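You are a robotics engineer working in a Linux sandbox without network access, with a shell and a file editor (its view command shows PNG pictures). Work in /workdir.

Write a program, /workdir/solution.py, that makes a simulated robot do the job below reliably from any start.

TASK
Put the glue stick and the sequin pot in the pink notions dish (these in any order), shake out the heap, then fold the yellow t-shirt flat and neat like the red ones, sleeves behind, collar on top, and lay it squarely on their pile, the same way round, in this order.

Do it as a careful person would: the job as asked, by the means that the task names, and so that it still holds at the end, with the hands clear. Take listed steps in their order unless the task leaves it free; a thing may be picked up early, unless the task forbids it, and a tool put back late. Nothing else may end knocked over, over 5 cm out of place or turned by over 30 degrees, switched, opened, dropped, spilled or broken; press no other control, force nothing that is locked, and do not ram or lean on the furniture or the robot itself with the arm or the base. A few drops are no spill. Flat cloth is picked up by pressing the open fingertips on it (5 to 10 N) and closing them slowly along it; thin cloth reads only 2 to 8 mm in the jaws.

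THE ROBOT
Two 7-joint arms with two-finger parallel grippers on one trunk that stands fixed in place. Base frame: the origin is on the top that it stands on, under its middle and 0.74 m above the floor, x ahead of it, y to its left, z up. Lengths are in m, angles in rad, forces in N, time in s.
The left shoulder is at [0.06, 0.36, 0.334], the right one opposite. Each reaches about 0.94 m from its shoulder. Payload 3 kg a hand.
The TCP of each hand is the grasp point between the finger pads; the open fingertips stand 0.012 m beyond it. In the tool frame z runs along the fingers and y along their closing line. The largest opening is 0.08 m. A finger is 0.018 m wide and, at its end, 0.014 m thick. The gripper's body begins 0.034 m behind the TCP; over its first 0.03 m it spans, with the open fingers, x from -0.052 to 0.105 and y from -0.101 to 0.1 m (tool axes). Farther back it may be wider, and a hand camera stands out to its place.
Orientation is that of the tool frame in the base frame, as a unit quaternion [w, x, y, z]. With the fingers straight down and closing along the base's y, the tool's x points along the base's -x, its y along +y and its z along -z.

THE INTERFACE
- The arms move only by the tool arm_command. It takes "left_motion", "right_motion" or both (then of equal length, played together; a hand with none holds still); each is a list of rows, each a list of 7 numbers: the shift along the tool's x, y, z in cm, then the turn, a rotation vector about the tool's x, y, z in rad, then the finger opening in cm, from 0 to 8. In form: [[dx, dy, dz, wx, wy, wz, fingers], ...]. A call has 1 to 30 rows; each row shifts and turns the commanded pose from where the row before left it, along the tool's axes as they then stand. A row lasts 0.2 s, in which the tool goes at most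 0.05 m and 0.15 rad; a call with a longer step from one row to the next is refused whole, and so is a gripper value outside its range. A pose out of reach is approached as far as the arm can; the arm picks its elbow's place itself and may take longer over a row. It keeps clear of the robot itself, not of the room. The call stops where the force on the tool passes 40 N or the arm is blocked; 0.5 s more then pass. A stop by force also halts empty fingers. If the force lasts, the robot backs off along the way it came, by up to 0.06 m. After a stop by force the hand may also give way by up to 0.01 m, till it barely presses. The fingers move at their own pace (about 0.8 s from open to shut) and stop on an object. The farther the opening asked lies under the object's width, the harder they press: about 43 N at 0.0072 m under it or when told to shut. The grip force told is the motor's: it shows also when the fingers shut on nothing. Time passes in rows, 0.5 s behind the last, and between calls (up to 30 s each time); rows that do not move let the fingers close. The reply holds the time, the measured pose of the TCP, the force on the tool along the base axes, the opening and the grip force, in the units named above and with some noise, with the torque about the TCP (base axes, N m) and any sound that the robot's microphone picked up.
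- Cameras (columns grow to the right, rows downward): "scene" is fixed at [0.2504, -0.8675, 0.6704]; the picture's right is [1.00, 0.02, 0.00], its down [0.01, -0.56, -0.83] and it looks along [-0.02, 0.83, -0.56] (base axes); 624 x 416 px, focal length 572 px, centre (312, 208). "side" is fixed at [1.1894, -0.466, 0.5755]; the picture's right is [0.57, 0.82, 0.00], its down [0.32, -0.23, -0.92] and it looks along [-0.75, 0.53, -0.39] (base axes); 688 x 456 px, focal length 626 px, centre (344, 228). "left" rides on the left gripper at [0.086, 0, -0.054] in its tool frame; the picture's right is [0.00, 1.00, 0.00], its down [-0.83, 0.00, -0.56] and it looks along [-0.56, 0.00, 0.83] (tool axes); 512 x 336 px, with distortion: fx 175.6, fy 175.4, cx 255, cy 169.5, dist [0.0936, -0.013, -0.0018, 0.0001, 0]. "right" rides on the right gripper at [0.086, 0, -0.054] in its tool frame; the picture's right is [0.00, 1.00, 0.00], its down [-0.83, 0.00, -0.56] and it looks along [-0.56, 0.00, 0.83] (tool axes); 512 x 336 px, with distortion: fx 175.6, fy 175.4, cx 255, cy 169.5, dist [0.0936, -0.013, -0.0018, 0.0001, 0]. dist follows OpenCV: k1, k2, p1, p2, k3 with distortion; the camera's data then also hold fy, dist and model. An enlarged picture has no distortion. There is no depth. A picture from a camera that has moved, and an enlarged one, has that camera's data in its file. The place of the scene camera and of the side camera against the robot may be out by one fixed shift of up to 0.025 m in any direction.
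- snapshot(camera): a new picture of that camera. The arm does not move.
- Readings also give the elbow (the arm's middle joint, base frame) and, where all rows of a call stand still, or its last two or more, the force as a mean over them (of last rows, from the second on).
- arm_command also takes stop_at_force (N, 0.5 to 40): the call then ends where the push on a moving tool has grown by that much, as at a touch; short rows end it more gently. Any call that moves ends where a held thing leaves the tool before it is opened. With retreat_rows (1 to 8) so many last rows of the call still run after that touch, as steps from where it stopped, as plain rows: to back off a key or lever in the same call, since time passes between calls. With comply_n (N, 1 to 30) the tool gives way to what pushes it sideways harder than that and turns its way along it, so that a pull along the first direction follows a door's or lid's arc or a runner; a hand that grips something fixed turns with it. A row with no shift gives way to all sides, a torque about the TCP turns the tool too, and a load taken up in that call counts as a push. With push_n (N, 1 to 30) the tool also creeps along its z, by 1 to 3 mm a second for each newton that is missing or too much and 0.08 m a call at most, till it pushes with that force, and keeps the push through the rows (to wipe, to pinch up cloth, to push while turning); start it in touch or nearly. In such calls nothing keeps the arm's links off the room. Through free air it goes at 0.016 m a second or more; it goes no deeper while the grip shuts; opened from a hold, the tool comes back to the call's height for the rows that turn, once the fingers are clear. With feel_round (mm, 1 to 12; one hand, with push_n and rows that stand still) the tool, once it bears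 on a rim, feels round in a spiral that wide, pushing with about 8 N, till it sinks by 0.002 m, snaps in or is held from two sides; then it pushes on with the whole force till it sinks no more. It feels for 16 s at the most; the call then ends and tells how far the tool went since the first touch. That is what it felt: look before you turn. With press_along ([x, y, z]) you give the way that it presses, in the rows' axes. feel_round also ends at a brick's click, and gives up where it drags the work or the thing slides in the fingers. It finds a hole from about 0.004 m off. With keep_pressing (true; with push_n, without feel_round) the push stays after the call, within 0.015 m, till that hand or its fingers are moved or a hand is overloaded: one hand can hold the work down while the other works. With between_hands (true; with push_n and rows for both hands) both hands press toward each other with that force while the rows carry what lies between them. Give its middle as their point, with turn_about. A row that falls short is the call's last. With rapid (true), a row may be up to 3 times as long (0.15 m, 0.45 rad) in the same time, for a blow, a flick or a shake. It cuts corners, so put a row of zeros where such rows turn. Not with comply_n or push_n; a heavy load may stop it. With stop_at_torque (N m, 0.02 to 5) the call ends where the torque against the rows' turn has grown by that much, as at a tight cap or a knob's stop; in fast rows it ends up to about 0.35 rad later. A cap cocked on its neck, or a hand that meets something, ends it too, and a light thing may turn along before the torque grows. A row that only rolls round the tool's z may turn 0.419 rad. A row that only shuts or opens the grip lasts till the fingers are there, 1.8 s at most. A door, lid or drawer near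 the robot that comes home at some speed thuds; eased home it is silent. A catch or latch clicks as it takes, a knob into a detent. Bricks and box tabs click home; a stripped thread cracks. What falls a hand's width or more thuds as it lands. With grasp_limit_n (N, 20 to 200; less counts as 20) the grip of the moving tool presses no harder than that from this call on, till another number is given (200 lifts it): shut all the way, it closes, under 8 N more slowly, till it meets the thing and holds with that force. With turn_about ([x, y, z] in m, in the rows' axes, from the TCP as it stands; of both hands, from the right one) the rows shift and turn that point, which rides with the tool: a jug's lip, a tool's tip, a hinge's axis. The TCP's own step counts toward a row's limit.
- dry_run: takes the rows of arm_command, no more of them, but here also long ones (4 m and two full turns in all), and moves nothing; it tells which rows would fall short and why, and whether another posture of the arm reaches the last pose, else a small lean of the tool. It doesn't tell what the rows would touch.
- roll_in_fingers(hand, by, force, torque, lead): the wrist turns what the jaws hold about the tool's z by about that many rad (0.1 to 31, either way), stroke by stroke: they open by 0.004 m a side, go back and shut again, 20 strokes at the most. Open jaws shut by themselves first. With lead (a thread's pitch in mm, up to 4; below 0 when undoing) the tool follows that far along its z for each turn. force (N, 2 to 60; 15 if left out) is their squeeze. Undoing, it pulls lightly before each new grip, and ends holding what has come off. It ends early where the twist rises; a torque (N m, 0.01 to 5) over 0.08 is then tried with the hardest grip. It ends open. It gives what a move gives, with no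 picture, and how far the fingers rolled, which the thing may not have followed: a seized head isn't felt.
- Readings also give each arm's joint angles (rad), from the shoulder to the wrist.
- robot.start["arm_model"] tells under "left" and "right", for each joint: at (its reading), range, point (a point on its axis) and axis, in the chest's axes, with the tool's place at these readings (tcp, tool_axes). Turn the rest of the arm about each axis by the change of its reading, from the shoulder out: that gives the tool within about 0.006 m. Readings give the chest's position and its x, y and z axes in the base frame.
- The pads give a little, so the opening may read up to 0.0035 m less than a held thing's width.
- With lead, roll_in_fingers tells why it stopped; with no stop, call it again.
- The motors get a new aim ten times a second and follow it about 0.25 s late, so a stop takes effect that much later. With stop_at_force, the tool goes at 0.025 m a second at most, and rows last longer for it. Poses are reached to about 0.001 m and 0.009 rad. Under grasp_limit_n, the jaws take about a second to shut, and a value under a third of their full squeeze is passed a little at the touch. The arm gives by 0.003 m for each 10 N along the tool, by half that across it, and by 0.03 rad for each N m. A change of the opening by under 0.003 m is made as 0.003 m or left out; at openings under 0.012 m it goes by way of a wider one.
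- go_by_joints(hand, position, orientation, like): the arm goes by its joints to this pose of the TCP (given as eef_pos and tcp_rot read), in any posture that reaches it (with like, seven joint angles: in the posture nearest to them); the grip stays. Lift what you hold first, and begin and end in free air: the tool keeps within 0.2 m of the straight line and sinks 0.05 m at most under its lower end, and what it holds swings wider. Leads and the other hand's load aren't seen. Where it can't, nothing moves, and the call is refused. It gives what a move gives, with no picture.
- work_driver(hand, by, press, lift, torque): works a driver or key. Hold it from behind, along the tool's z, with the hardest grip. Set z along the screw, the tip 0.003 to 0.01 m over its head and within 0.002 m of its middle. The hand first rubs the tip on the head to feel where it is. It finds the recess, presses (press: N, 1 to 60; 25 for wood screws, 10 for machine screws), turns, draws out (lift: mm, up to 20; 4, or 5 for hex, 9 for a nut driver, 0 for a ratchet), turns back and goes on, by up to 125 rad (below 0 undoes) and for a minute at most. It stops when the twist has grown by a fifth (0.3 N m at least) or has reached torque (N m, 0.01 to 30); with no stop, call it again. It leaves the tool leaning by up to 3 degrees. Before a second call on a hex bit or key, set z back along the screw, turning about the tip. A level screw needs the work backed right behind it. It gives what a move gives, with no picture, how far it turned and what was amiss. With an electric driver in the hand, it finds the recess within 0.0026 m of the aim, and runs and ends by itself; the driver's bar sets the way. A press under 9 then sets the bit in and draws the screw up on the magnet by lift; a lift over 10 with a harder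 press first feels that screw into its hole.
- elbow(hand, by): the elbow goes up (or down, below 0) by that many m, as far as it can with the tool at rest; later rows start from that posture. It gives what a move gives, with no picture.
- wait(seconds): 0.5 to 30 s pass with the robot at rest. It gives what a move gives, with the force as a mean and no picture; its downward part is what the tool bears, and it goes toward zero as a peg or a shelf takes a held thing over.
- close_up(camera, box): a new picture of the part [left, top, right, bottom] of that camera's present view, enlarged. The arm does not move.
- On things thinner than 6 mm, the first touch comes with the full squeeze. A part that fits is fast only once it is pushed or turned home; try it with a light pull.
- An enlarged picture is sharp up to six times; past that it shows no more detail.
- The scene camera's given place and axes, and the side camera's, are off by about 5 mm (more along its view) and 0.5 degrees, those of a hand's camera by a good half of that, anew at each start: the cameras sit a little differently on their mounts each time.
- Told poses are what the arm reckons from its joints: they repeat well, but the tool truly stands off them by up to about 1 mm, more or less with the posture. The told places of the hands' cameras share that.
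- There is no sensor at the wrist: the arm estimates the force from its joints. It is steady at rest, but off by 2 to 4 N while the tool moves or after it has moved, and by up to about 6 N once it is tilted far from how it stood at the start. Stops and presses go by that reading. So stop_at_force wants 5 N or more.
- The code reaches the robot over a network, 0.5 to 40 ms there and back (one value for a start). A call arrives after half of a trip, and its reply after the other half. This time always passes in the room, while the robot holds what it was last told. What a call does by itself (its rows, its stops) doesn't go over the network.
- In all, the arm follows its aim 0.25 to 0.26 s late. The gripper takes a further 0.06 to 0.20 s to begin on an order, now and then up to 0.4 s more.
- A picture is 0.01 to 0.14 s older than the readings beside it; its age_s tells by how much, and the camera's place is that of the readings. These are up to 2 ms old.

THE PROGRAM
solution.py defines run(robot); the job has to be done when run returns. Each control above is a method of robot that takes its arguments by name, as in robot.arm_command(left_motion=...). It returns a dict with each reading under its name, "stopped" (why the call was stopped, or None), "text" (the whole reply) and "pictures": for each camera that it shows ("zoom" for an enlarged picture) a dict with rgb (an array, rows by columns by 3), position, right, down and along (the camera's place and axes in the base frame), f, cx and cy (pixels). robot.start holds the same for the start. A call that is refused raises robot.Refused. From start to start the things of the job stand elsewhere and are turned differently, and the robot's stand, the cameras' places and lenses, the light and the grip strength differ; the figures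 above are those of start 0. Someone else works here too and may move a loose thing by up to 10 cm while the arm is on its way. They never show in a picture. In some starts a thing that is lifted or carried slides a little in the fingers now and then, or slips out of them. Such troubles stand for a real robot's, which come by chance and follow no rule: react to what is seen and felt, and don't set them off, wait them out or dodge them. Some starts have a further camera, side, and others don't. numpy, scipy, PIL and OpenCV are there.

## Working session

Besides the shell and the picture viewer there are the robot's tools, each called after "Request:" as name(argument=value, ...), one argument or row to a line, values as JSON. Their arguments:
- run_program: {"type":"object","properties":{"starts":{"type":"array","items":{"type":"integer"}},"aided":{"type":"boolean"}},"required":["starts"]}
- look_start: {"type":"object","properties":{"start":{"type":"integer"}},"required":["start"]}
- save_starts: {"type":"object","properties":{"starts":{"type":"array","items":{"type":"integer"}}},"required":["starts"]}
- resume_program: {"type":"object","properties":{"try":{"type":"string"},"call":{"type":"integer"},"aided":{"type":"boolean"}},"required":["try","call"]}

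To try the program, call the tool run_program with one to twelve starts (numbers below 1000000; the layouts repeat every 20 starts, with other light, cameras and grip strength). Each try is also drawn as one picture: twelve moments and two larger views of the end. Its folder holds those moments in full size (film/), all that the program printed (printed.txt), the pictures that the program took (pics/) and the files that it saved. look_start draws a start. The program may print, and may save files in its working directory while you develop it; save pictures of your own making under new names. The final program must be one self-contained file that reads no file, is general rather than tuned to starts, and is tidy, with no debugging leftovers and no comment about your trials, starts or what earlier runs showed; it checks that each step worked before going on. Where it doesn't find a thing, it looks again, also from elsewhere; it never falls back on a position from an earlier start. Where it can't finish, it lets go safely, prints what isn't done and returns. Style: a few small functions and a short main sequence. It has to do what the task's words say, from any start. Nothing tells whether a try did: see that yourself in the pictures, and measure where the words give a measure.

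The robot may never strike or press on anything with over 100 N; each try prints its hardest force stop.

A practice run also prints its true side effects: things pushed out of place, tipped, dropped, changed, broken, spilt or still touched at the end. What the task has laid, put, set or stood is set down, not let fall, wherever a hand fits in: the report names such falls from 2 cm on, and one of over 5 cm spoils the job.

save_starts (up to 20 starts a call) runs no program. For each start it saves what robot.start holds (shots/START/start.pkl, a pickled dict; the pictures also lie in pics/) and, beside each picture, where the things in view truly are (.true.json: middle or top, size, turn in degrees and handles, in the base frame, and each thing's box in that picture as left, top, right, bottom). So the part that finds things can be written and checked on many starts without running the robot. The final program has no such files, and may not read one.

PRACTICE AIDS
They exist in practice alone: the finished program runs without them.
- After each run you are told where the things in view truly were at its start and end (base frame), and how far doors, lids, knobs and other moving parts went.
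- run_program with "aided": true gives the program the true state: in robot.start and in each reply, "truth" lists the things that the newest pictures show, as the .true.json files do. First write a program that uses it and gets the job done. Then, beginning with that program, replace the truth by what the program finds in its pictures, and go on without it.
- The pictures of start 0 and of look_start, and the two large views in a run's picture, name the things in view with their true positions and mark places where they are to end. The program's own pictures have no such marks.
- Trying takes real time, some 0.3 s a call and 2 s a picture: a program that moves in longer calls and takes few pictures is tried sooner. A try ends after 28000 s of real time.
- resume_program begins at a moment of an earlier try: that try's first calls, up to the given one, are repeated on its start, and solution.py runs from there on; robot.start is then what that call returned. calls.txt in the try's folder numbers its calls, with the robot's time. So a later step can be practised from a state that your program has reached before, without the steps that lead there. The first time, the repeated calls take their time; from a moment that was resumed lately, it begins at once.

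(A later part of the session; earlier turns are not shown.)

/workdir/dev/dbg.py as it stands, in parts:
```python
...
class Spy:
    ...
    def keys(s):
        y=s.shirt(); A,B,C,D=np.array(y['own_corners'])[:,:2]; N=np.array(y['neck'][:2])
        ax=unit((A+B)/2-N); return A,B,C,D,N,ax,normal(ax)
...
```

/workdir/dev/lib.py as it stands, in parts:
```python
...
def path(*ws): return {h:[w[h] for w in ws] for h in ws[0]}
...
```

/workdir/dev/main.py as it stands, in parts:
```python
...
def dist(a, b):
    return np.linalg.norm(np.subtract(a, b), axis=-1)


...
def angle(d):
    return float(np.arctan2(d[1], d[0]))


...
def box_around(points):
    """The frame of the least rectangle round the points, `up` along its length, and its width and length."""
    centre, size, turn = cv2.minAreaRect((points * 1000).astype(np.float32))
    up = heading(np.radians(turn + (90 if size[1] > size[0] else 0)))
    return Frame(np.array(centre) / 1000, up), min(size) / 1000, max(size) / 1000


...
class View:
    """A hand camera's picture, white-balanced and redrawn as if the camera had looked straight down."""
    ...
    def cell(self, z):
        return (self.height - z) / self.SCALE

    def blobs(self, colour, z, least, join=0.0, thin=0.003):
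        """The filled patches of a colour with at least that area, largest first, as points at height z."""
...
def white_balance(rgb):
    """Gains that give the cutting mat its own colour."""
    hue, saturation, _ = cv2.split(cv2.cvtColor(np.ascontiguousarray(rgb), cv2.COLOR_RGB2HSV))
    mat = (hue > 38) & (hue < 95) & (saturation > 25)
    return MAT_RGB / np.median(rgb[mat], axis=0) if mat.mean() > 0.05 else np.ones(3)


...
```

```bash
cd /workdir && for s in 237 257; do echo == $s; head -70 runs/031_start$s/log.txt | cut -c1-220; done
```

```text
== 237
   #1 n10 t3 r [0.359, -0.5, 0.42] g80.0 F[0, 2, 0] q[-0.2, -0.8, -0.2, 2.5, -0.1, 1.4, -0.6]
   #2 n20 t8 l [0.379, -0.024, 0.5] g80.0 F[2, 1, -2] q[-1.1, -0.8, 1.3, 1.5, 0.6, 2.1, -0.6]
   #3 n0 t12 l [0.378, -0.023, 0.501] g80.0 F[1, 0, 0] q[0.7, 0.0, 0.1, 1.6, -0.0, 1.8, 0.0]
   #5 n11 t15 l [0.565, 0.396, 0.501] g80.0 F[1, 1, 0] q[0.2, 0.1, -0.3, 1.5, 0.0, 1.9, -0.0]
   #7 n7 t18 l [0.352, 0.288, 0.5] g80.0 F[0, -1, 0] q[0.4, -0.6, -0.1, 2.2, -0.0, 1.9, 0.1]
< find_mat [[1.013, 0.349], [0.446, 0.92], [0.435, 0.919], [0.075, 0.564], [-0.287, -0.176], [-0.274, -0.223], [0.086, -0.574], [0.601, -0.073]]
> put_in_dish at #8 ( sequin pot [[1.013, 0.349], [0.446, 0.92], [0.435, 0.919], [0.075, 0.564], [-0.287, -0.176], [-0.274, -0.223], [0.086, -0.574], [0.601, -0.073]])
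   #9 n8 t20 l [0.376, -0.023, 0.5] g80.0 F[0, 0, 1] q[0.7, 0.0, 0.2, 1.6, -0.0, 1.8, 0.0]
   #11 n8 t23 l [0.12, -0.074, 0.36] g80.0 F[1, 0, 0] q[0.9, -0.2, 0.5, 2.1, 0.1, 1.5, -0.1]
< find_from_above F(0.135,-0.207,-49)
   #13 n8 t25 l [0.379, -0.022, 0.5] g80.0 F[0, 3, -1] q[0.6, 0.0, 0.3, 1.6, -0.0, 1.9, 0.0]
   #15 n13 t28 l [0.764, 0.3, 0.24] g80.0 F[2, 2, 0] q[0.2, 0.9, -0.2, 1.0, 0.1, 1.6, -0.0]
< locate ([0.732, 0.303] None)
   #17 n5 t30 l [0.732, 0.304, 0.098] g75.0 F[1, 0, 0] q[0.2, 0.7, -0.1, 1.7, 0.1, 0.8, -0.1]
   #19 n2 t34 l [0.732, 0.303, 0.023] g75.0 F[3, -1, -1] q[0.2, 0.8, -0.1, 1.7, 0.2, 0.7, -0.1]
   #20 n1 t36 l [0.732, 0.303, 0.023] g40.3 F[3, -1, 0] q[0.2, 0.8, -0.1, 1.7, 0.2, 0.6, -0.1]
   #21 n2 t37 l [0.732, 0.303, 0.098] g40.3 F[2, -1, -1] q[0.2, 0.7, -0.2, 1.7, 0.1, 0.8, -0.1]
< take 0.023
   #22 n23 t43 l [0.125, -0.183, 0.158] g40.3 F[3, 1, 2] q[0.5, 0.5, 1.0, 2.2, -0.6, 0.8, -0.6]
   #24 n3 t44 l [0.124, -0.181, 0.068] g40.3 F[2, -2, 1] q[0.6, 0.6, 0.8, 2.2, -0.8, 0.6, -0.5]
   #25 n1 t46 l [0.124, -0.182, 0.028] g40.3 F[1, 1, 0] q[0.7, 0.7, 0.7, 2.1, -0.9, 0.6, -0.4]
   #26 n1 t47 l [0.124, -0.182, 0.028] g50.4 F[1, 1, 0] q[0.7, 0.7, 0.7, 2.1, -0.9, 0.6, -0.4]
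   #27 n3 t48 l [0.124, -0.182, 0.117] g50.4 F[0, -2, 2] q[0.5, 0.6, 0.9, 2.2, -0.7, 0.7, -0.5]
   #28 n9 t51 l [0.11, -0.069, 0.241] g80.0 F[2, 0, 0] q[0.3, -0.1, 1.2, 2.3, 0.1, 1.2, -0.1]
< locate ([0.124, -0.187] None)
   #30 n4 t52 l [0.118, -0.075, 0.36] g80.0 F[0, 0, -1] q[0.3, -0.3, 1.0, 2.1, 0.2, 1.5, -0.2]
< find_from_above F(0.135,-0.206,-50)
< put_in_dish None
> put_in_dish at #31 ( glue stick [[1.013, 0.349], [0.446, 0.92], [0.435, 0.919], [0.075, 0.564], [-0.287, -0.176], [-0.274, -0.223], [0.086, -0.574], [0.601, -0.073]])
   #32 n8 t55 l [0.376, -0.024, 0.501] g80.0 F[1, -1, 1] q[0.1, 0.0, 0.8, 1.6, -0.0, 1.9, 0.0]
   #33 n0 t57 l [0.377, -0.024, 0.5] g80.0 F[1, -1, -1] q[0.4, 0.0, 0.4, 1.6, -0.0, 1.9, 0.0]
   #35 n8 t60 l [0.123, -0.076, 0.36] g80.0 F[2, 0, 2] q[0.7, -0.2, 0.7, 2.1, 0.1, 1.5, -0.1]
< find_from_above F(0.135,-0.207,-50)
   #37 n8 t62 l [0.378, -0.024, 0.501] g80.0 F[0, 0, -1] q[0.4, 0.0, 0.4, 1.6, -0.0, 1.9, 0.0]
   #39 n7 t64 l [0.494, -0.048, 0.241] g80.0 F[1, 0, -1] q[0.4, 0.4, 0.4, 1.7, -0.1, 1.3, 0.1]
< locate ([0.444, -0.001] None)
   #41 n5 t66 l [0.445, -0.002, 0.127] g75.0 F[1, -1, 0] q[0.4, 0.3, 0.3, 2.3, -0.2, 0.6, 0.1]
   #43 n2 t70 l [0.444, -0.001, 0.051] g75.0 F[1, 1, 0] q[0.5, 0.5, 0.3, 2.3, -0.3, 0.4, 0.2]
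   #44 n1 t73 l [0.444, -0.001, 0.051] g24.8 F[1, 1, 0] q[0.5, 0.5, 0.3, 2.3, -0.3, 0.4, 0.2]
   #45 n2 t74 l [0.445, -0.002, 0.127] g24.8 F[2, 0, 0] q[0.4, 0.3, 0.4, 2.3, -0.2, 0.6, 0.1]
< take 0.052
   #46 n15 t77 l [0.162, -0.221, 0.186] g24.8 F[0, 1, 2] q[0.7, 0.4, 0.7, 2.1, -0.4, 0.8, -0.8]
  ! #46 left hand out of reach, approached as far as the arm can: row 15 (row 15: the arm would meet the other arm; short by 0.004 m and 0.017 rad)
   #48 n3 t78 l [0.162, -0.221, 0.186] g24.8 F[0, 1, 2] q[0.7, 0.4, 0.7, 2.1, -0.4, 0.8, -0.8]
  ! #48 left hand out of reach, approached as far as the arm can: row 1 (row 1: the arm would meet the other arm; short by 0.004 m and 0.017 rad)
   #49 n3 t79 l [0.162, -0.221, 0.183] g24.8 F[1, 1, 2] q[0.7, 0.4, 0.7, 2.1, -0.4, 0.8, -0.8]
  ! #49 left hand out of reach, approached as far as the arm can: row 1 (row 1: the arm would meet the other arm; short by 0.04 m and 0.0 rad)
   #50 n1 t80 l [0.162, -0.221, 0.184] g34.7 F[1, 1, 2] q[0.7, 0.4, 0.7, 2.1, -0.4, 0.8, -0.8]
  ! #50 heard: thud
   #51 n3 t81 l [0.162, -0.221, 0.193] g34.7 F[2, 1, -1] q[0.7, 0.4, 0.7, 2.0, -0.4, 0.8, -0.8]
  ! #51 left hand out of reach, approached as far as the arm can: row 2 (row 2: the arm would meet the other arm; short by 0.036 m and 0.0 rad)
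   #52 n9 t84 l [0.134, -0.073, 0.242] g80.0 F[2, 0, 0] q[0.7, -0.0, 0.7, 2.3, 0.0, 1.2, -0.0]
   #54 n2 t84 l [0.135, -0.071, 0.24] g80.0 F[1, 1, 0] q[0.7, -0.0, 0.7, 2.3, 0.0, 1.2, -0.0]
< locate ([0.165, -0.253] None)
   #56 n4 t86 l [0.118, -0.073, 0.36] g80.0 F[1, 0, 0] q[0.7, -0.2, 0.7, 2.1, 0.1, 1.5, -0.1]
< find_from_above F(0.135,-0.206,-50)
< put_in_dish None
   #58 n8 t89 l [0.376, -0.025, 0.501] g80.0 F[2, 2, -1] q[0.4, 0.0, 0.5, 1.6, -0.0, 1.9, 0.0]
   #59 n0 t91 l [0.378, -0.023, 0.5] g80.0 F[-1, 0, 0] q[0.4, 0.0, 0.5, 1.6, -0.0, 1.9, 0.0]
   #61 n5 t93 l [0.288, -0.114, 0.36] g80.0 F[1, 0, 2] q[0.6, 0.1, 0.6, 1.8, -0.1, 1.5, 0.0]
< find_from_above F(0.259,-0.056,135)
< choose_site F(0.330,0.300,-20)
   #63 n10 t96 l [0.502, 0.236, 0.469] g80.0 F[0, 2, 0] q[0.1, -0.1, 0.1, 1.8, 0.0, 1.7, -0.0]
look 1 at #64 print 0.0000
< find_hem None
> hang_by_one at #64 ( [0.601, 0.246] [-0.535, -0.845])
   #65 n18 t100 l [0.601, 0.247, 0.018] g39.9 F[2, 2, -1] q[0.1, 0.6, 0.1, 2.2, -0.1, 0.4, -1.8]
   #66 n1 t101 l [0.601, 0.247, 0.016] g39.9 F[2, 1, 0] q[0.1, 0.6, 0.1, 2.2, -0.1, 0.4, -1.8]
   #67 n1 t101 l [0.601, 0.247, 0.016] g39.9 F[2, 1, 2] q[0.1, 0.6, 0.1, 2.2, -0.1, 0.4, -1.8]
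   #68 n1 t102 l [0.602, 0.247, 0.015] g40.1 F[1, 1, 5] q[0.1, 0.6, 0.1, 2.2, -0.2, 0.4, -1.8]
== 257
   #1 n10 t2 r [0.36, -0.5, 0.42] g79.9 F[0, 0, 0] q[-0.2, -0.8, -0.2, 2.5, -0.1, 1.4, -0.6]
   #2 n11 t5 l [0.377, -0.022, 0.5] g79.9 F[-1, 1, 0] q[0.4, 0.0, 0.5, 1.6, -0.0, 1.8, 0.0]
   #3 n0 t7 l [0.378, -0.023, 0.5] g79.9 F[-1, 1, 1] q[0.4, 0.0, 0.5, 1.6, -0.0, 1.9, 0.0]
   #5 n11 t10 l [0.567, 0.396, 0.499] g79.9 F[0, 2, 2] q[-0.1, 0.1, -0.0, 1.5, -0.0, 1.9, -0.0]
   #7 n7 t13 l [0.352, 0.287, 0.501] g79.9 F[0, 3, 0] q[0.1, -0.6, 0.1, 2.2, 0.0, 1.9, -0.1]
< find_mat [[1.008, 0.35], [0.435, 0.922], [0.081, 0.574], [-0.284, -0.174], [-0.268, -0.234], [0.08, -0.576]]
> put_in_dish at #8 ( sequin pot [[1.008, 0.35], [0.435, 0.922], [0.081, 0.574], [-0.284, -0.174], [-0.268, -0.234], [0.08, -0.576]])
   #9 n8 t15 l [0.377, -0.023, 0.5] g79.9 F[-1, 3, 0] q[0.3, 0.0, 0.5, 1.6, -0.0, 1.9, 0.0]
   #10 n0 t17 l [0.378, -0.023, 0.5] g79.9 F[-1, 2, 0] q[0.4, 0.0, 0.5, 1.6, -0.0, 1.9, 0.0]
   #12 n8 t19 l [0.118, -0.074, 0.359] g79.9 F[0, 3, 0] q[0.6, -0.2, 0.8, 2.1, 0.1, 1.5, -0.1]
< find_from_above F(0.133,-0.205,-49)
   #14 n8 t22 l [0.378, -0.025, 0.499] g79.9 F[0, 4, -1] q[0.4, 0.0, 0.5, 1.6, -0.0, 1.9, 0.0]
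   #15 n0 t24 l [0.378, -0.023, 0.5] g79.9 F[0, 4, 2] q[0.4, 0.0, 0.5, 1.6, -0.0, 1.8, 0.0]
   #17 n13 t28 l [0.761, 0.304, 0.241] g79.9 F[0, 3, 0] q[0.0, 0.8, 0.1, 1.0, -0.1, 1.6, 0.0]
< locate ([0.729, 0.302] None)
   #19 n5 t31 l [0.728, 0.302, 0.096] g74.9 F[0, 2, 1] q[-0.0, 0.7, 0.1, 1.7, -0.1, 0.8, 0.1]
   #21 n2 t34 l [0.729, 0.302, 0.024] g74.9 F[0, 1, 2] q[0.0, 0.8, 0.1, 1.7, -0.1, 0.6, 0.1]
   #22 n1 t36 l [0.729, 0.302, 0.024] g40.6 F[0, 1, 2] q[0.0, 0.8, 0.1, 1.7, -0.1, 0.6, 0.1]
   #23 n2 t37 l [0.728, 0.301, 0.098] g40.6 F[0, 2, 1] q[0.0, 0.7, 0.1, 1.7, -0.1, 0.8, 0.1]
< take 0.023
   #24 n23 t42 l [0.121, -0.178, 0.158] g40.6 F[0, 2, 0] q[0.7, 0.3, 0.7, 2.2, -0.3, 0.7, -0.7]
   #26 n3 t43 l [0.122, -0.18, 0.068] g40.6 F[-1, 2, 0] q[0.9, 0.5, 0.6, 2.2, -0.6, 0.5, -0.6]
   #27 n1 t46 l [0.123, -0.18, 0.028] g40.6 F[-1, 2, 1] q[0.9, 0.6, 0.5, 2.2, -0.6, 0.5, -0.5]
   #28 n1 t46 l [0.123, -0.18, 0.028] g50.4 F[0, 3, 2] q[0.9, 0.6, 0.5, 2.2, -0.6, 0.5, -0.5]
   #29 n3 t48 l [0.123, -0.18, 0.118] g50.4 F[-2, 2, 0] q[0.8, 0.4, 0.7, 2.2, -0.4, 0.6, -0.7]
   #30 n9 t50 l [0.11, -0.066, 0.24] g79.4 F[-2, 1, 0] q[0.7, -0.1, 0.8, 2.4, 0.1, 1.2, -0.1]
< locate ([0.121, -0.189] None)
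   #32 n4 t51 l [0.117, -0.072, 0.361] g79.4 F[1, 1, 0] q[0.7, -0.2, 0.7, 2.1, 0.1, 1.5, -0.1]
< find_from_above F(0.133,-0.204,-50)
< put_in_dish None
> put_in_dish at #33 ( glue stick [[1.008, 0.35], [0.435, 0.922], [0.081, 0.574], [-0.284, -0.174], [-0.268, -0.234], [0.08, -0.576]])
   #34 n8 t54 l [0.378, -0.022, 0.499] g79.4 F[1, 2, 2] q[0.4, 0.0, 0.5, 1.6, -0.0, 1.9, 0.0]
   #35 n0 t55 l [0.377, -0.023, 0.5] g79.4 F[0, 1, 2] q[0.4, 0.0, 0.5, 1.6, -0.0, 1.9, 0.0]
   #37 n8 t57 l [0.119, -0.074, 0.36] g79.4 F[-1, 1, 1] q[0.7, -0.2, 0.7, 2.1, 0.1, 1.5, -0.1]
< find_from_above F(0.134,-0.205,-49)
   #39 n8 t60 l [0.378, -0.022, 0.499] g79.4 F[-1, 2, 1] q[0.4, 0.0, 0.5, 1.6, -0.0, 1.8, 0.0]
   #40 n0 t62 l [0.378, -0.023, 0.5] g79.4 F[0, 2, 0] q[0.4, 0.0, 0.5, 1.6, -0.0, 1.9, 0.0]
   #42 n7 t64 l [0.493, -0.046, 0.24] g79.4 F[-2, 1, 2] q[0.4, 0.4, 0.4, 1.7, -0.2, 1.3, 0.1]
< locate ([0.442, 0.001] None)
   #44 n5 t66 l [0.444, 0.001, 0.127] g75.6 F[-1, 3, 2] q[0.4, 0.3, 0.4, 2.3, -0.2, 0.6, 0.1]
   #46 n2 t69 l [0.442, 0.001, 0.052] g75.6 F[-1, 2, 2] q[0.4, 0.5, 0.3, 2.3, -0.3, 0.4, 0.2]
   #47 n1 t71 l [0.442, 0.001, 0.052] g24.7 F[-1, 2, 2] q[0.4, 0.5, 0.3, 2.3, -0.3, 0.4, 0.2]
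   #48 n2 t72 l [0.442, 0.001, 0.127] g24.7 F[0, 1, 1] q[0.4, 0.3, 0.4, 2.3, -0.2, 0.6, 0.1]
< take 0.052
   #49 n15 t75 l [0.162, -0.22, 0.185] g24.7 F[-1, 2, 1] q[0.7, 0.4, 0.7, 2.0, -0.4, 0.8, -0.8]
  ! #49 left hand out of reach, approached as far as the arm can: row 15 (row 15: the arm would meet the other arm; short by 0.004 m and 0.017 rad)
   #51 n3 t76 l [0.162, -0.22, 0.187] g24.7 F[-1, 2, 1] q[0.7, 0.4, 0.7, 2.0, -0.4, 0.8, -0.8]
  ! #51 left hand out of reach, approached as far as the arm can: row 1 (row 1: the arm would meet the other arm; short by 0.003 m and 0.017 rad)
   #52 n3 t77 l [0.162, -0.221, 0.185] g24.7 F[-1, 2, 1] q[0.7, 0.4, 0.7, 2.0, -0.4, 0.8, -0.8]
  ! #52 left hand out of reach, approached as far as the arm can: row 1 (row 1: the arm would meet the other arm; short by 0.042 m and 0.0 rad)
   #53 n1 t78 l [0.162, -0.221, 0.185] g34.6 F[-1, 1, 1] q[0.7, 0.4, 0.7, 2.0, -0.4, 0.8, -0.8]
  ! #53 heard: thud
   #54 n3 t78 l [0.162, -0.221, 0.194] g34.6 F[-2, 1, 1] q[0.7, 0.4, 0.7, 2.0, -0.4, 0.8, -0.8]
  ! #54 left hand out of reach, approached as far as the arm can: row 2 (row 2: the arm would meet the other arm; short by 0.037 m and 0.0 rad)
   #55 n9 t81 l [0.133, -0.07, 0.239] g79.7 F[-1, 2, 2] q[0.7, -0.1, 0.7, 2.3, 0.0, 1.2, -0.0]
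   #57 n2 t82 l [0.123, -0.072, 0.24] g79.7 F[-1, 3, 0] q[0.7, -0.1, 0.8, 2.3, 0.0, 1.2, -0.0]
< locate ([0.146, -0.233] [0.521, 0.854])
   #59 n4 t84 l [0.117, -0.073, 0.36] g79.7 F[0, 2, 0] q[0.7, -0.2, 0.7, 2.1, 0.1, 1.5, -0.1]
< find_from_above F(0.134,-0.203,-49)
< put_in_dish None
   #61 n8 t86 l [0.378, -0.021, 0.5] g79.7 F[-1, 2, 0] q[0.4, 0.0, 0.5, 1.6, -0.0, 1.9, 0.0]
   #62 n0 t87 l [0.378, -0.023, 0.5] g79.7 F[-2, 2, -1] q[0.4, 0.0, 0.5, 1.6, -0.0, 1.9, 0.0]
   #64 n5 t89 l [0.286, -0.112, 0.36] g79.7 F[0, 3, 2] q[0.6, 0.1, 0.6, 1.8, -0.1, 1.5, 0.0]
< find_from_above F(0.257,-0.053,135)
< choose_site F(0.325,0.305,-20)
   #66 n10 t92 l [0.496, 0.24, 0.468] g79.7 F[0, 1, 0] q[0.1, -0.1, 0.1, 1.8, 0.0, 1.7, -0.0]
look 1 at #67 print 0.0000
< find_hem None
> hang_by_one at #67 ( [0.599, 0.246] [-0.563, -0.826])
   #68 n18 t97 l [0.601, 0.246, 0.018] g39.6 F[-1, 1, 1] q[0.1, 0.6, 0.1, 2.2, -0.1, 0.4, -1.9]
```

```bash
cd /workdir && ls runs/031_start243/pics | head -60; cat dev/grid.py; python3 dev/grid.py 512 3 'runs/031_start243/pics/*06[468]*left.png' 'runs/031_start243/pics/*07[024]*left.png'
```

```text
000_left.json
000_left.png
000_right.json
000_right.png
000_scene.json
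000_scene.png
000_side.json
000_side.png
005_left.json
005_left.png
008_left.json
008_left.png
010_left.json
010_left.png
014_left.json
014_left.png
016_left.json
016_left.png
020_left.json
020_left.png
022_left.json
022_left.png
025_left.json
025_left.png
027_left.json
027_left.png
029_left.json
029_left.png
032_left.json
032_left.png
039_left.json
039_left.png
046_left.json
046_left.png
048_left.json
048_left.png
050_left.json
050_left.png
053_left.json
053_left.png
055_left.json
055_left.png
057_left.json
057_left.png
060_left.json
060_left.png
066_left.json
066_left.png
074_left.json
074_left.png
076_left.json
076_left.png
078_left.json
078_left.png
081_left.json
081_left.png
083_left.json
083_left.png
086_left.json
086_left.png
import sys,cv2,glob,numpy as np
# usage: grid.py W per pattern...  images scaled to width W
W=int(sys.argv[1]); per=int(sys.argv[2]); ims=[]
for pat in sys.argv[3:]:
    for f in sorted(glob.glob(pat)):
        im=cv2.imread(f); im=cv2.resize(im,(W,int(im.shape[0]*W/im.shape[1])),interpolation=cv2.INTER_AREA)
        t=f.replace('/workdir/','').replace('runs/','').replace('pics/','').replace('.png','').replace('start','s')
        cv2.putText(im,t,(3,12),0,0.4,(0,0,0),3); cv2.putText(im,t,(3,12),0,0.4,(255,255,255),1); ims.append(im)
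rows=[]
for i in range(0,len(ims),per):
    r=ims[i:i+per]; H=max(x.shape[0] for x in r)
    r=np.hstack([np.pad(x,((0,H-x.shape[0]),(0,0),(0,0))) for x in r]); rows.append(np.pad(r,((0,0),(0,W*per-r.shape[1]),(0,0))))
cv2.imwrite('/workdir/dev/out/s.png',np.vstack(rows))
```

```bash
cd /workdir && ls runs/031_start243/pics | tail -12; python3 dev/grid.py 512 3 'runs/031_start243/pics/07[468]_left.png' 'runs/031_start243/pics/08[136]_left.png'
```

```text
078_left.json
078_left.png
081_left.json
081_left.png
083_left.json
083_left.png
086_left.json
086_left.png
088_left.json
088_left.png
091_left.json
091_left.png
```

View /workdir/dev/out/s.png

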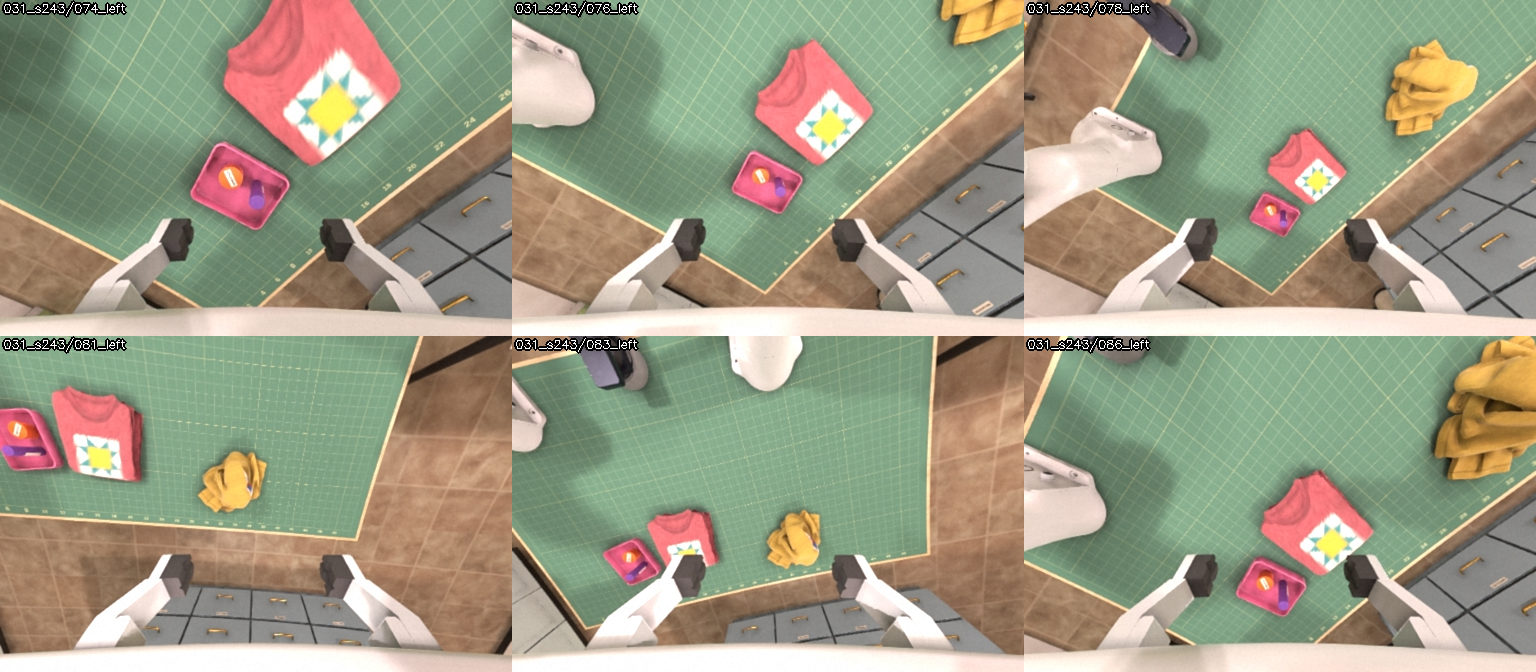

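```bash
cd /workdir && cat > dev/t13.py <<'E'
import sys,json,glob,cv2,numpy as np
sys.path.insert(0,'dev'); import importlib; import main as m
def load(f):
    j=json.load(open(f[:-4]+'.json')); j={k:(np.array(v) if isinstance(v,list) else v) for k,v in j.items()}; j['rgb']=cv2.imread(f)[:,:,::-1].copy(); return j
if __name__=='__main__':
    d=sys.argv[1]; fs=sorted(glob.glob(d+'/pics/*_left.png'))[1:]
    g=m.white_balance(load(fs[0])['rgb']); print(g, load(fs[0]).keys())
    for f in fs[-7:]:
        v=m.View(load(f),g)
        for p in v.blobs('red',0.036,0.012,join=0.01):
            b,w,l=m.box_around(p); print(f[-12:],b.origin.round(3),round(w,3),round(l,3),[len(s) for s in v.blobs('yellow',0.042,0.0004)])
            r,c=np.round((b.origin+np.array([0.04,0])-v.foot)/v.cell(0.04)+360).astype(int); print('   star hsv',v.hsv[r,c], 'red', np.median(v.hsv[tuple(np.round((p-v.foot)/v.cell(0.036)+360).astype(int).T)],axis=0))
E
python3 dev/t13.py runs/031_start243
```

```text
[0.75968992 0.79754601 0.81954887] dict_keys(['position', 'right', 'down', 'along', 'f', 'cx', 'cy', 'fy', 'dist', 'model', 'age_s', 'rgb'])
076_left.png [ 0.502 -0.049] 0.175 0.207 [2466]
   star hsv [64.79676    0.5965866  0.7928225] red [355.3135       0.45369008   0.75540423]
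078_left.png [ 0.499 -0.042] 0.184 0.206 [6803]
   star hsv [64.976166   0.5869736  0.7941203] red [355.60614      0.4711092    0.74190956]
081_left.png [ 0.504 -0.027] 0.206 0.209 [5823]
   star hsv [65.03127     0.5705843   0.79463816] red [355.68686      0.4679472    0.73606277]
083_left.png [ 0.492 -0.035] 0.198 0.204 [6062]
   star hsv [64.17314     0.4857602   0.77952564] red [355.6013       0.47054398   0.7332097 ]
086_left.png [ 0.498 -0.042] 0.183 0.206 [12738]
   star hsv [64.771095   0.5928951  0.7970486] red [355.7266       0.4781242    0.73393387]
088_left.png [0.507 0.021] 0.127 0.206 [12199]
   star hsv [356.2106       0.35995832   0.7459007 ] red [355.6867     0.451377   0.716783]
091_left.png [ 0.444 -0.044] 0.126 0.249 [14228]
   star hsv [354.68948      0.46022567   0.75877285] red [355.68713      0.46403408   0.7180542 ]
```

```bash
cd /workdir && ls shots | tr '\n' ' '; echo; cat > dev/t14.py <<'E'
import sys,glob,numpy as np
sys.path.insert(0,'dev'); import main as m; from t13 import load
seen={}
for d in sorted(glob.glob('runs/0[123]*_start*')):
    s=int(d.split('start')[-1])
    fs=sorted(glob.glob(d+'/pics/*_left.png'))[1:]
    if s in seen or not fs: continue
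    try: seen[s]=(m.white_balance(load(fs[0])['rgb']),d)
    except Exception as e: print(d,e)
r=sorted(seen.items(),key=lambda kv:kv[1][0].mean())
print(len(r))
for s,(g,d) in r[:8]+r[-8:]: print(d,g.round(2))
print('cast'); 
for s,(g,d) in (lambda q:q[:4]+q[-4:])(sorted(seen.items(),key=lambda kv:kv[1][0][0]/kv[1][0][2])): print(d,g.round(2))
E
python3 dev/t14.py
cat > dev/t15.py <<'E'
import sys,glob,numpy as np,cv2
sys.path.insert(0,'dev'); import main as m; from t13 import load
d='runs/031_start243'; fs=sorted(glob.glob(d+'/pics/*_left.png'))[1:]; g=m.white_balance(load(fs[0])['rgb'])
out=[]
for f in (d+'/pics/076_left.png',d+'/pics/078_left.png'):
    v=m.View(load(f),g); c=np.array([0.504,-0.045]); n=300; X,Y=np.meshgrid(c[0]+.18-.0012*np.arange(n),c[1]+.18-.0012*np.arange(n),indexing='ij')
    r=((X-v.foot[0])/v.cell(.036)+360).astype(np.float32); cc=((Y-v.foot[1])/v.cell(.036)+360).astype(np.float32)
    im=np.clip(cv2.remap(v.rgb,cc,r,cv2.INTER_LINEAR)*255,0,255).astype(np.uint8)[:,:,::-1].copy(); im2=im.copy()
    for p in v.blobs('red',.036,.012,join=.01)[0]: cv2.circle(im2,(int((c[1]+.18-p[1])/.0012),int((c[0]+.18-p[0])/.0012)),0,(0,0,0))
    out+=[im,im2]
cv2.imwrite('dev/out/s.png',np.hstack(out))
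E
python3 dev/t15.py
```

```text
0 1 10 11 12 13 14 15 16 17 18 19 2 3 4 5 6 7 8 9 
77
runs/031_start243 [0.76 0.8  0.82]
runs/023_start66 [0.86 0.87 0.88]
runs/021_start11 [0.94 0.92 0.92]
runs/019_start26 [0.95 0.92 0.92]
runs/022_start27 [0.92 0.94 0.93]
runs/022_start69 [0.91 0.95 0.97]
runs/019_start30 [0.94 0.94 0.96]
runs/023_start104 [0.93 0.95 0.97]
runs/022_start60 [1.27 1.27 1.25]
runs/023_start89 [1.23 1.29 1.35]
runs/030_start180 [1.4  1.29 1.21]
runs/031_start224 [1.31 1.31 1.31]
runs/030_start184 [1.38 1.34 1.33]
runs/030_start189 [1.31 1.34 1.42]
runs/031_start217 [1.42 1.38 1.35]
runs/030_start186 [1.38 1.46 1.56]
cast
runs/023_start117 [0.97 1.07 1.16]
runs/019_start33 [1.   1.07 1.18]
runs/022_start47 [0.98 1.04 1.14]
runs/031_start244 [1.14 1.2  1.31]
runs/030_start183 [1.21 1.14 1.09]
runs/029_start175 [1.2  1.07 1.05]
runs/031_start257 [1.1  1.04 0.96]
runs/030_start180 [1.4  1.29 1.21]
```

View /workdir/dev/out/s.png

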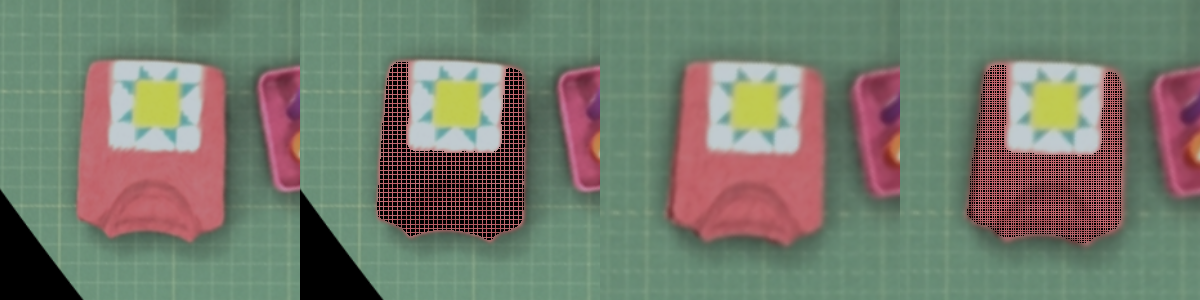

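```bash
cd /workdir && python3 - <<'E'
import json,glob,numpy as np
for s in range(20):
    seen=set()
    for f in sorted(glob.glob(f'shots/{s}/**/*.true.json',recursive=True)):
        t=json.load(open(f)); t=t if isinstance(t,list) else t.get('things',t)
        for x in t:
            if 'red' in x['name'] and x['name'] not in seen and x['centre'][2]>0.02: seen.add(x['name']); print(s,{k:v for k,v in x.items() if k not in('box','name')})
E
cat > dev/t16.py <<'E'
import sys,glob,re,numpy as np
sys.path.insert(0,'dev'); import main as m; from t13 import load
for d in sorted(glob.glob('runs/03[01]_start*')+glob.glob('runs/029_start*')):
    fs=sorted(glob.glob(d+'/pics/*_left.png'))[1:]; g=m.white_balance(load(fs[0])['rgb']); out=[]
    for f in fs:
        p=load(f)
        if not 0.39<p['position'][2]<0.48: continue
        v=m.View(p,g)
        for q in v.blobs('red',0.036,0.012,join=0.01):
            b,w,l=m.box_around(q)
            if m.dist(b.origin,v.foot)<0.07: out.append('%.3f %.3f (%.3f %.3f %.0f)'%(w,l,*b.origin,np.degrees(m.angle(b.up))%180))
        if len(out)>1: break
    print(d[5:],int(d.split('start')[-1])%20,g.mean().round(2),out)
E
python3 dev/t16.py
```

```text
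0 {'centre': [0.251, -0.049, 0.031], 'size': [0.189, 0.229, 0.021], 'yaw': 44.0, 'tilt': 0, 'foot_top_z': [0.021, 0.042]}
1 {'centre': [0.334, -0.059, 0.031], 'size': [0.189, 0.229, 0.021], 'yaw': 40.0, 'tilt': 0, 'foot_top_z': [0.021, 0.042]}
3 {'centre': [0.504, -0.045, 0.031], 'size': [0.189, 0.229, 0.021], 'yaw': 87.0, 'tilt': 0, 'foot_top_z': [0.021, 0.042]}
4 {'centre': [0.294, 0.001, 0.031], 'size': [0.189, 0.229, 0.021], 'yaw': 51.0, 'tilt': 0, 'foot_top_z': [0.021, 0.042]}
5 {'centre': [0.343, -0.067, 0.031], 'size': [0.189, 0.229, 0.021], 'yaw': 38.0, 'tilt': 0, 'foot_top_z': [0.021, 0.042]}
6 {'centre': [0.392, 0.014, 0.031], 'size': [0.189, 0.229, 0.021], 'yaw': 90.0, 'tilt': 0, 'foot_top_z': [0.021, 0.042]}
7 {'centre': [0.346, -0.065, 0.031], 'size': [0.189, 0.229, 0.021], 'yaw': 57.0, 'tilt': 0, 'foot_top_z': [0.021, 0.042]}
8 {'centre': [0.319, -0.032, 0.031], 'size': [0.189, 0.229, 0.021], 'yaw': 45.0, 'tilt': 0, 'foot_top_z': [0.021, 0.042]}
11 {'centre': [0.351, -0.069, 0.031], 'size': [0.189, 0.229, 0.021], 'yaw': 60.0, 'tilt': 0, 'foot_top_z': [0.021, 0.042]}
12 {'centre': [0.348, -0.056, 0.031], 'size': [0.189, 0.229, 0.021], 'yaw': 48.0, 'tilt': 0, 'foot_top_z': [0.021, 0.042]}
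14 {'centre': [0.326, -0.045, 0.031], 'size': [0.189, 0.229, 0.021], 'yaw': 51.0, 'tilt': 0, 'foot_top_z': [0.021, 0.042]}
16 {'centre': [0.333, -0.074, 0.031], 'size': [0.189, 0.229, 0.021], 'yaw': 48.0, 'tilt': 0, 'foot_top_z': [0.021, 0.042]}
18 {'centre': [0.379, 0.003, 0.031], 'size': [0.189, 0.229, 0.021], 'yaw': 79.0, 'tilt': 0, 'foot_top_z': [0.021, 0.042]}
19 {'centre': [0.319, -0.056, 0.031], 'size': [0.189, 0.229, 0.021], 'yaw': 47.0, 'tilt': 0, 'foot_top_z': [0.021, 0.042]}
029_start120 0 1.26 ['0.185 0.217 (0.250 -0.047 133)', '0.185 0.216 (0.251 -0.048 134)']
029_start128 8 1.13 ['0.179 0.214 (0.321 -0.034 135)', '0.179 0.212 (0.321 -0.033 135)']
029_start133 13 1.05 ['0.179 0.213 (0.334 -0.029 137)', '0.180 0.213 (0.335 -0.030 136)']
029_start136 16 1.24 ['0.182 0.215 (0.333 -0.075 137)', '0.183 0.215 (0.333 -0.076 137)']
029_start152 12 1.16 ['0.182 0.214 (0.347 -0.056 137)', '0.182 0.214 (0.347 -0.057 137)']
029_start154 14 1.14 ['0.183 0.214 (0.323 -0.048 140)', '0.183 0.215 (0.323 -0.048 140)']
029_start157 17 1.13 ['0.183 0.215 (0.259 -0.050 135)', '0.183 0.215 (0.259 -0.050 135)']
029_start159 19 1.24 ['0.184 0.216 (0.318 -0.054 138)', '0.184 0.216 (0.316 -0.054 137)']
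029_start164 4 1.06 ['0.183 0.217 (0.291 0.002 140)', '0.183 0.216 (0.291 0.001 140)']
029_start165 5 1.12 ['0.182 0.215 (0.346 -0.067 129)', '0.181 0.215 (0.346 -0.067 129)']
029_start171 11 1.02 ['0.184 0.216 (0.353 -0.073 149)', '0.185 0.217 (0.352 -0.073 149)']
029_start175 15 1.11 ['0.183 0.215 (0.325 -0.049 136)', '0.184 0.216 (0.325 -0.049 136)']
030_start180 0 1.3 ['0.182 0.213 (0.249 -0.050 133)', '0.181 0.214 (0.250 -0.050 134)']
030_start181 1 1.04 ['0.183 0.215 (0.331 -0.060 129)', '0.183 0.215 (0.331 -0.060 129)']
030_start182 2 1.23 ['0.182 0.213 (0.342 -0.045 131)', '0.181 0.214 (0.341 -0.047 130)']
030_start183 3 1.15 ['0.181 0.214 (0.508 -0.046 177)', '0.182 0.215 (0.508 -0.047 177)']
030_start184 4 1.35 ['0.185 0.218 (0.294 0.001 141)', '0.185 0.218 (0.293 0.002 140)']
030_start186 6 1.47 ['0.180 0.213 (0.389 0.011 0)']
030_start187 7 1.1 ['0.186 0.217 (0.342 -0.062 147)', '0.186 0.218 (0.342 -0.063 146)']
030_start189 9 1.35 ['0.183 0.215 (0.326 -0.031 130)', '0.183 0.215 (0.324 -0.032 129)']
030_start190 10 1.14 ['0.183 0.215 (0.309 -0.098 142)', '0.183 0.214 (0.309 -0.098 142)']
030_start196 16 1.21 ['0.181 0.212 (0.332 -0.077 137)', '0.181 0.211 (0.333 -0.077 137)']
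030_start197 17 0.97 ['0.182 0.217 (0.259 -0.051 135)', '0.182 0.217 (0.261 -0.050 136)']
030_start198 18 1.13 ['0.184 0.217 (0.376 0.002 169)', '0.184 0.217 (0.374 0.002 169)']
031_start200 0 1.23 ['0.181 0.212 (0.252 -0.049 133)', '0.180 0.212 (0.253 -0.049 134)']
031_start204 4 1.16 ['0.183 0.216 (0.294 0.000 140)', '0.183 0.215 (0.293 0.001 140)']
031_start206 6 1.01 ['0.183 0.217 (0.392 0.010 0)', '0.184 0.217 (0.393 0.011 0)']
031_start217 17 1.38 ['0.180 0.212 (0.264 -0.054 135)', '0.180 0.213 (0.263 -0.054 135)']
031_start220 0 0.96 ['0.181 0.212 (0.252 -0.048 133)', '0.181 0.213 (0.252 -0.048 133)']
031_start224 4 1.31 ['0.181 0.213 (0.296 0.002 140)', '0.180 0.213 (0.295 0.002 140)']
031_start237 17 1.04 ['0.182 0.215 (0.259 -0.056 135)', '0.182 0.214 (0.259 -0.056 135)']
031_start238 18 1.19 ['0.183 0.214 (0.377 0.003 169)', '0.183 0.214 (0.377 0.003 169)']
031_start240 0 1.05 ['0.180 0.213 (0.252 -0.049 135)', '0.181 0.212 (0.251 -0.050 134)']
031_start243 3 0.79 []
031_start244 4 1.22 ['0.185 0.218 (0.289 0.004 140)', '0.185 0.217 (0.289 0.004 140)']
031_start257 17 1.04 ['0.183 0.216 (0.257 -0.053 135)', '0.183 0.215 (0.256 -0.054 135)']
```

Request:
save_starts(
  starts=[900000,900001,900002,900003,900004,900005,900006,900007,900008,900009,900010,900011,900012,900013,900014,900015,900016,900017,900018,900019],
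)

```text
shots/900000: start.pkl, pics/000_scene.true.json, pics/000_right.true.json, pics/000_left.true.json, pics/000_side.true.json
shots/900001: start.pkl, pics/000_scene.true.json, pics/000_right.true.json, pics/000_left.true.json, pics/000_side.true.json
shots/900002: start.pkl, pics/000_scene.true.json, pics/000_right.true.json, pics/000_left.true.json, pics/000_side.true.json
shots/900003: start.pkl, pics/000_scene.true.json, pics/000_right.true.json, pics/000_left.true.json, pics/000_side.true.json
shots/900004: start.pkl, pics/000_scene.true.json, pics/000_right.true.json, pics/000_left.true.json, pics/000_side.true.json
shots/900005: start.pkl, pics/000_scene.true.json, pics/000_right.true.json, pics/000_left.true.json, pics/000_side.true.json
shots/900006: start.pkl, pics/000_scene.true.json, pics/000_right.true.json, pics/000_left.true.json, pics/000_side.true.json
shots/900007: start.pkl, pics/000_scene.true.json, pics/000_right.true.json, pics/000_left.true.json, pics/000_side.true.json
shots/900008: start.pkl, pics/000_scene.true.json, pics/000_right.true.json, pics/000_left.true.json, pics/000_side.true.json
shots/900009: start.pkl, pics/000_scene.true.json, pics/000_right.true.json, pics/000_left.true.json, pics/000_side.true.json
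shots/900010: start.pkl, pics/000_scene.true.json, pics/000_right.true.json, pics/000_left.true.json, pics/000_side.true.json
shots/900011: start.pkl, pics/000_scene.true.json, pics/000_right.true.json, pics/000_left.true.json, pics/000_side.true.json
shots/900012: start.pkl, pics/000_scene.true.json, pics/000_right.true.json, pics/000_left.true.json, pics/000_side.true.json
shots/900013: start.pkl, pics/000_scene.true.json, pics/000_right.true.json, pics/000_left.true.json, pics/000_side.true.json
shots/900014: start.pkl, pics/000_scene.true.json, pics/000_right.true.json, pics/000_left.true.json, pics/000_side.true.json
shots/900015: start.pkl, pics/000_scene.true.json, pics/000_right.true.json, pics/000_left.true.json, pics/000_side.true.json
shots/900016: start.pkl, pics/000_scene.true.json, pics/000_right.true.json, pics/000_left.true.json, pics/000_side.true.json
shots/900017: start.pkl, pics/000_scene.true.json, pics/000_right.true.json, pics/000_left.true.json, pics/000_side.true.json
shots/900018: start.pkl, pics/000_scene.true.json, pics/000_right.true.json, pics/000_left.true.json, pics/000_side.true.json
shots/900019: start.pkl, pics/000_scene.true.json, pics/000_right.true.json, pics/000_left.true.json, pics/000_side.true.json
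```

```bash
cd /workdir && python3 - <<'E'
import sys,glob,pickle,numpy as np
sys.path.insert(0,'dev'); import main as m
rows=[]
for d in sorted(glob.glob('shots/*')):
    s=pickle.load(open(d+'/start.pkl','rb'))
    for c in ('left','right'):
        rgb=s['pictures'][c]['rgb']; g=m.white_balance(rgb); rows.append((g.mean(),d,c,g.round(2),round((rgb.max(2)>=254).mean(),3), rgb.mean().round(0)))
rows.sort()
for r in rows[:8]+rows[-6:]: print(r[1:])
E
python3 dev/grid.py 384 4 'shots/90000[0-9]/pics/000_left.png' 'shots/90001[0-5]/pics/000_left.png'
```

```text
('shots/15', 'right', array([0.72, 0.71, 0.69]), np.float64(0.127), np.float64(156.0))
('shots/900018', 'left', array([0.88, 0.88, 0.84]), np.float64(0.01), np.float64(124.0))
('shots/900004', 'right', array([0.88, 0.89, 0.85]), np.float64(0.007), np.float64(121.0))
('shots/8', 'right', array([0.88, 0.9 , 0.89]), np.float64(0.013), np.float64(122.0))
('shots/900009', 'right', array([0.84, 0.9 , 0.94]), np.float64(0.02), np.float64(124.0))
('shots/18', 'left', array([0.93, 0.89, 0.89]), np.float64(0.003), np.float64(125.0))
('shots/11', 'left', array([0.95, 0.92, 0.92]), np.float64(0.001), np.float64(121.0))
('shots/900005', 'right', array([0.94, 0.94, 0.92]), np.float64(0.013), np.float64(116.0))
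('shots/17', 'left', array([1.36, 1.31, 1.31]), np.float64(0.0), np.float64(86.0))
('shots/0', 'right', array([1.29, 1.34, 1.4 ]), np.float64(0.0), np.float64(88.0))
('shots/12', 'right', array([1.31, 1.35, 1.43]), np.float64(0.0), np.float64(83.0))
('shots/8', 'left', array([1.44, 1.38, 1.38]), np.float64(0.0), np.float64(79.0))
('shots/6', 'left', array([1.42, 1.46, 1.51]), np.float64(0.0), np.float64(79.0))
('shots/900000', 'left', array([1.46, 1.51, 1.51]), np.float64(0.0), np.float64(78.0))
```

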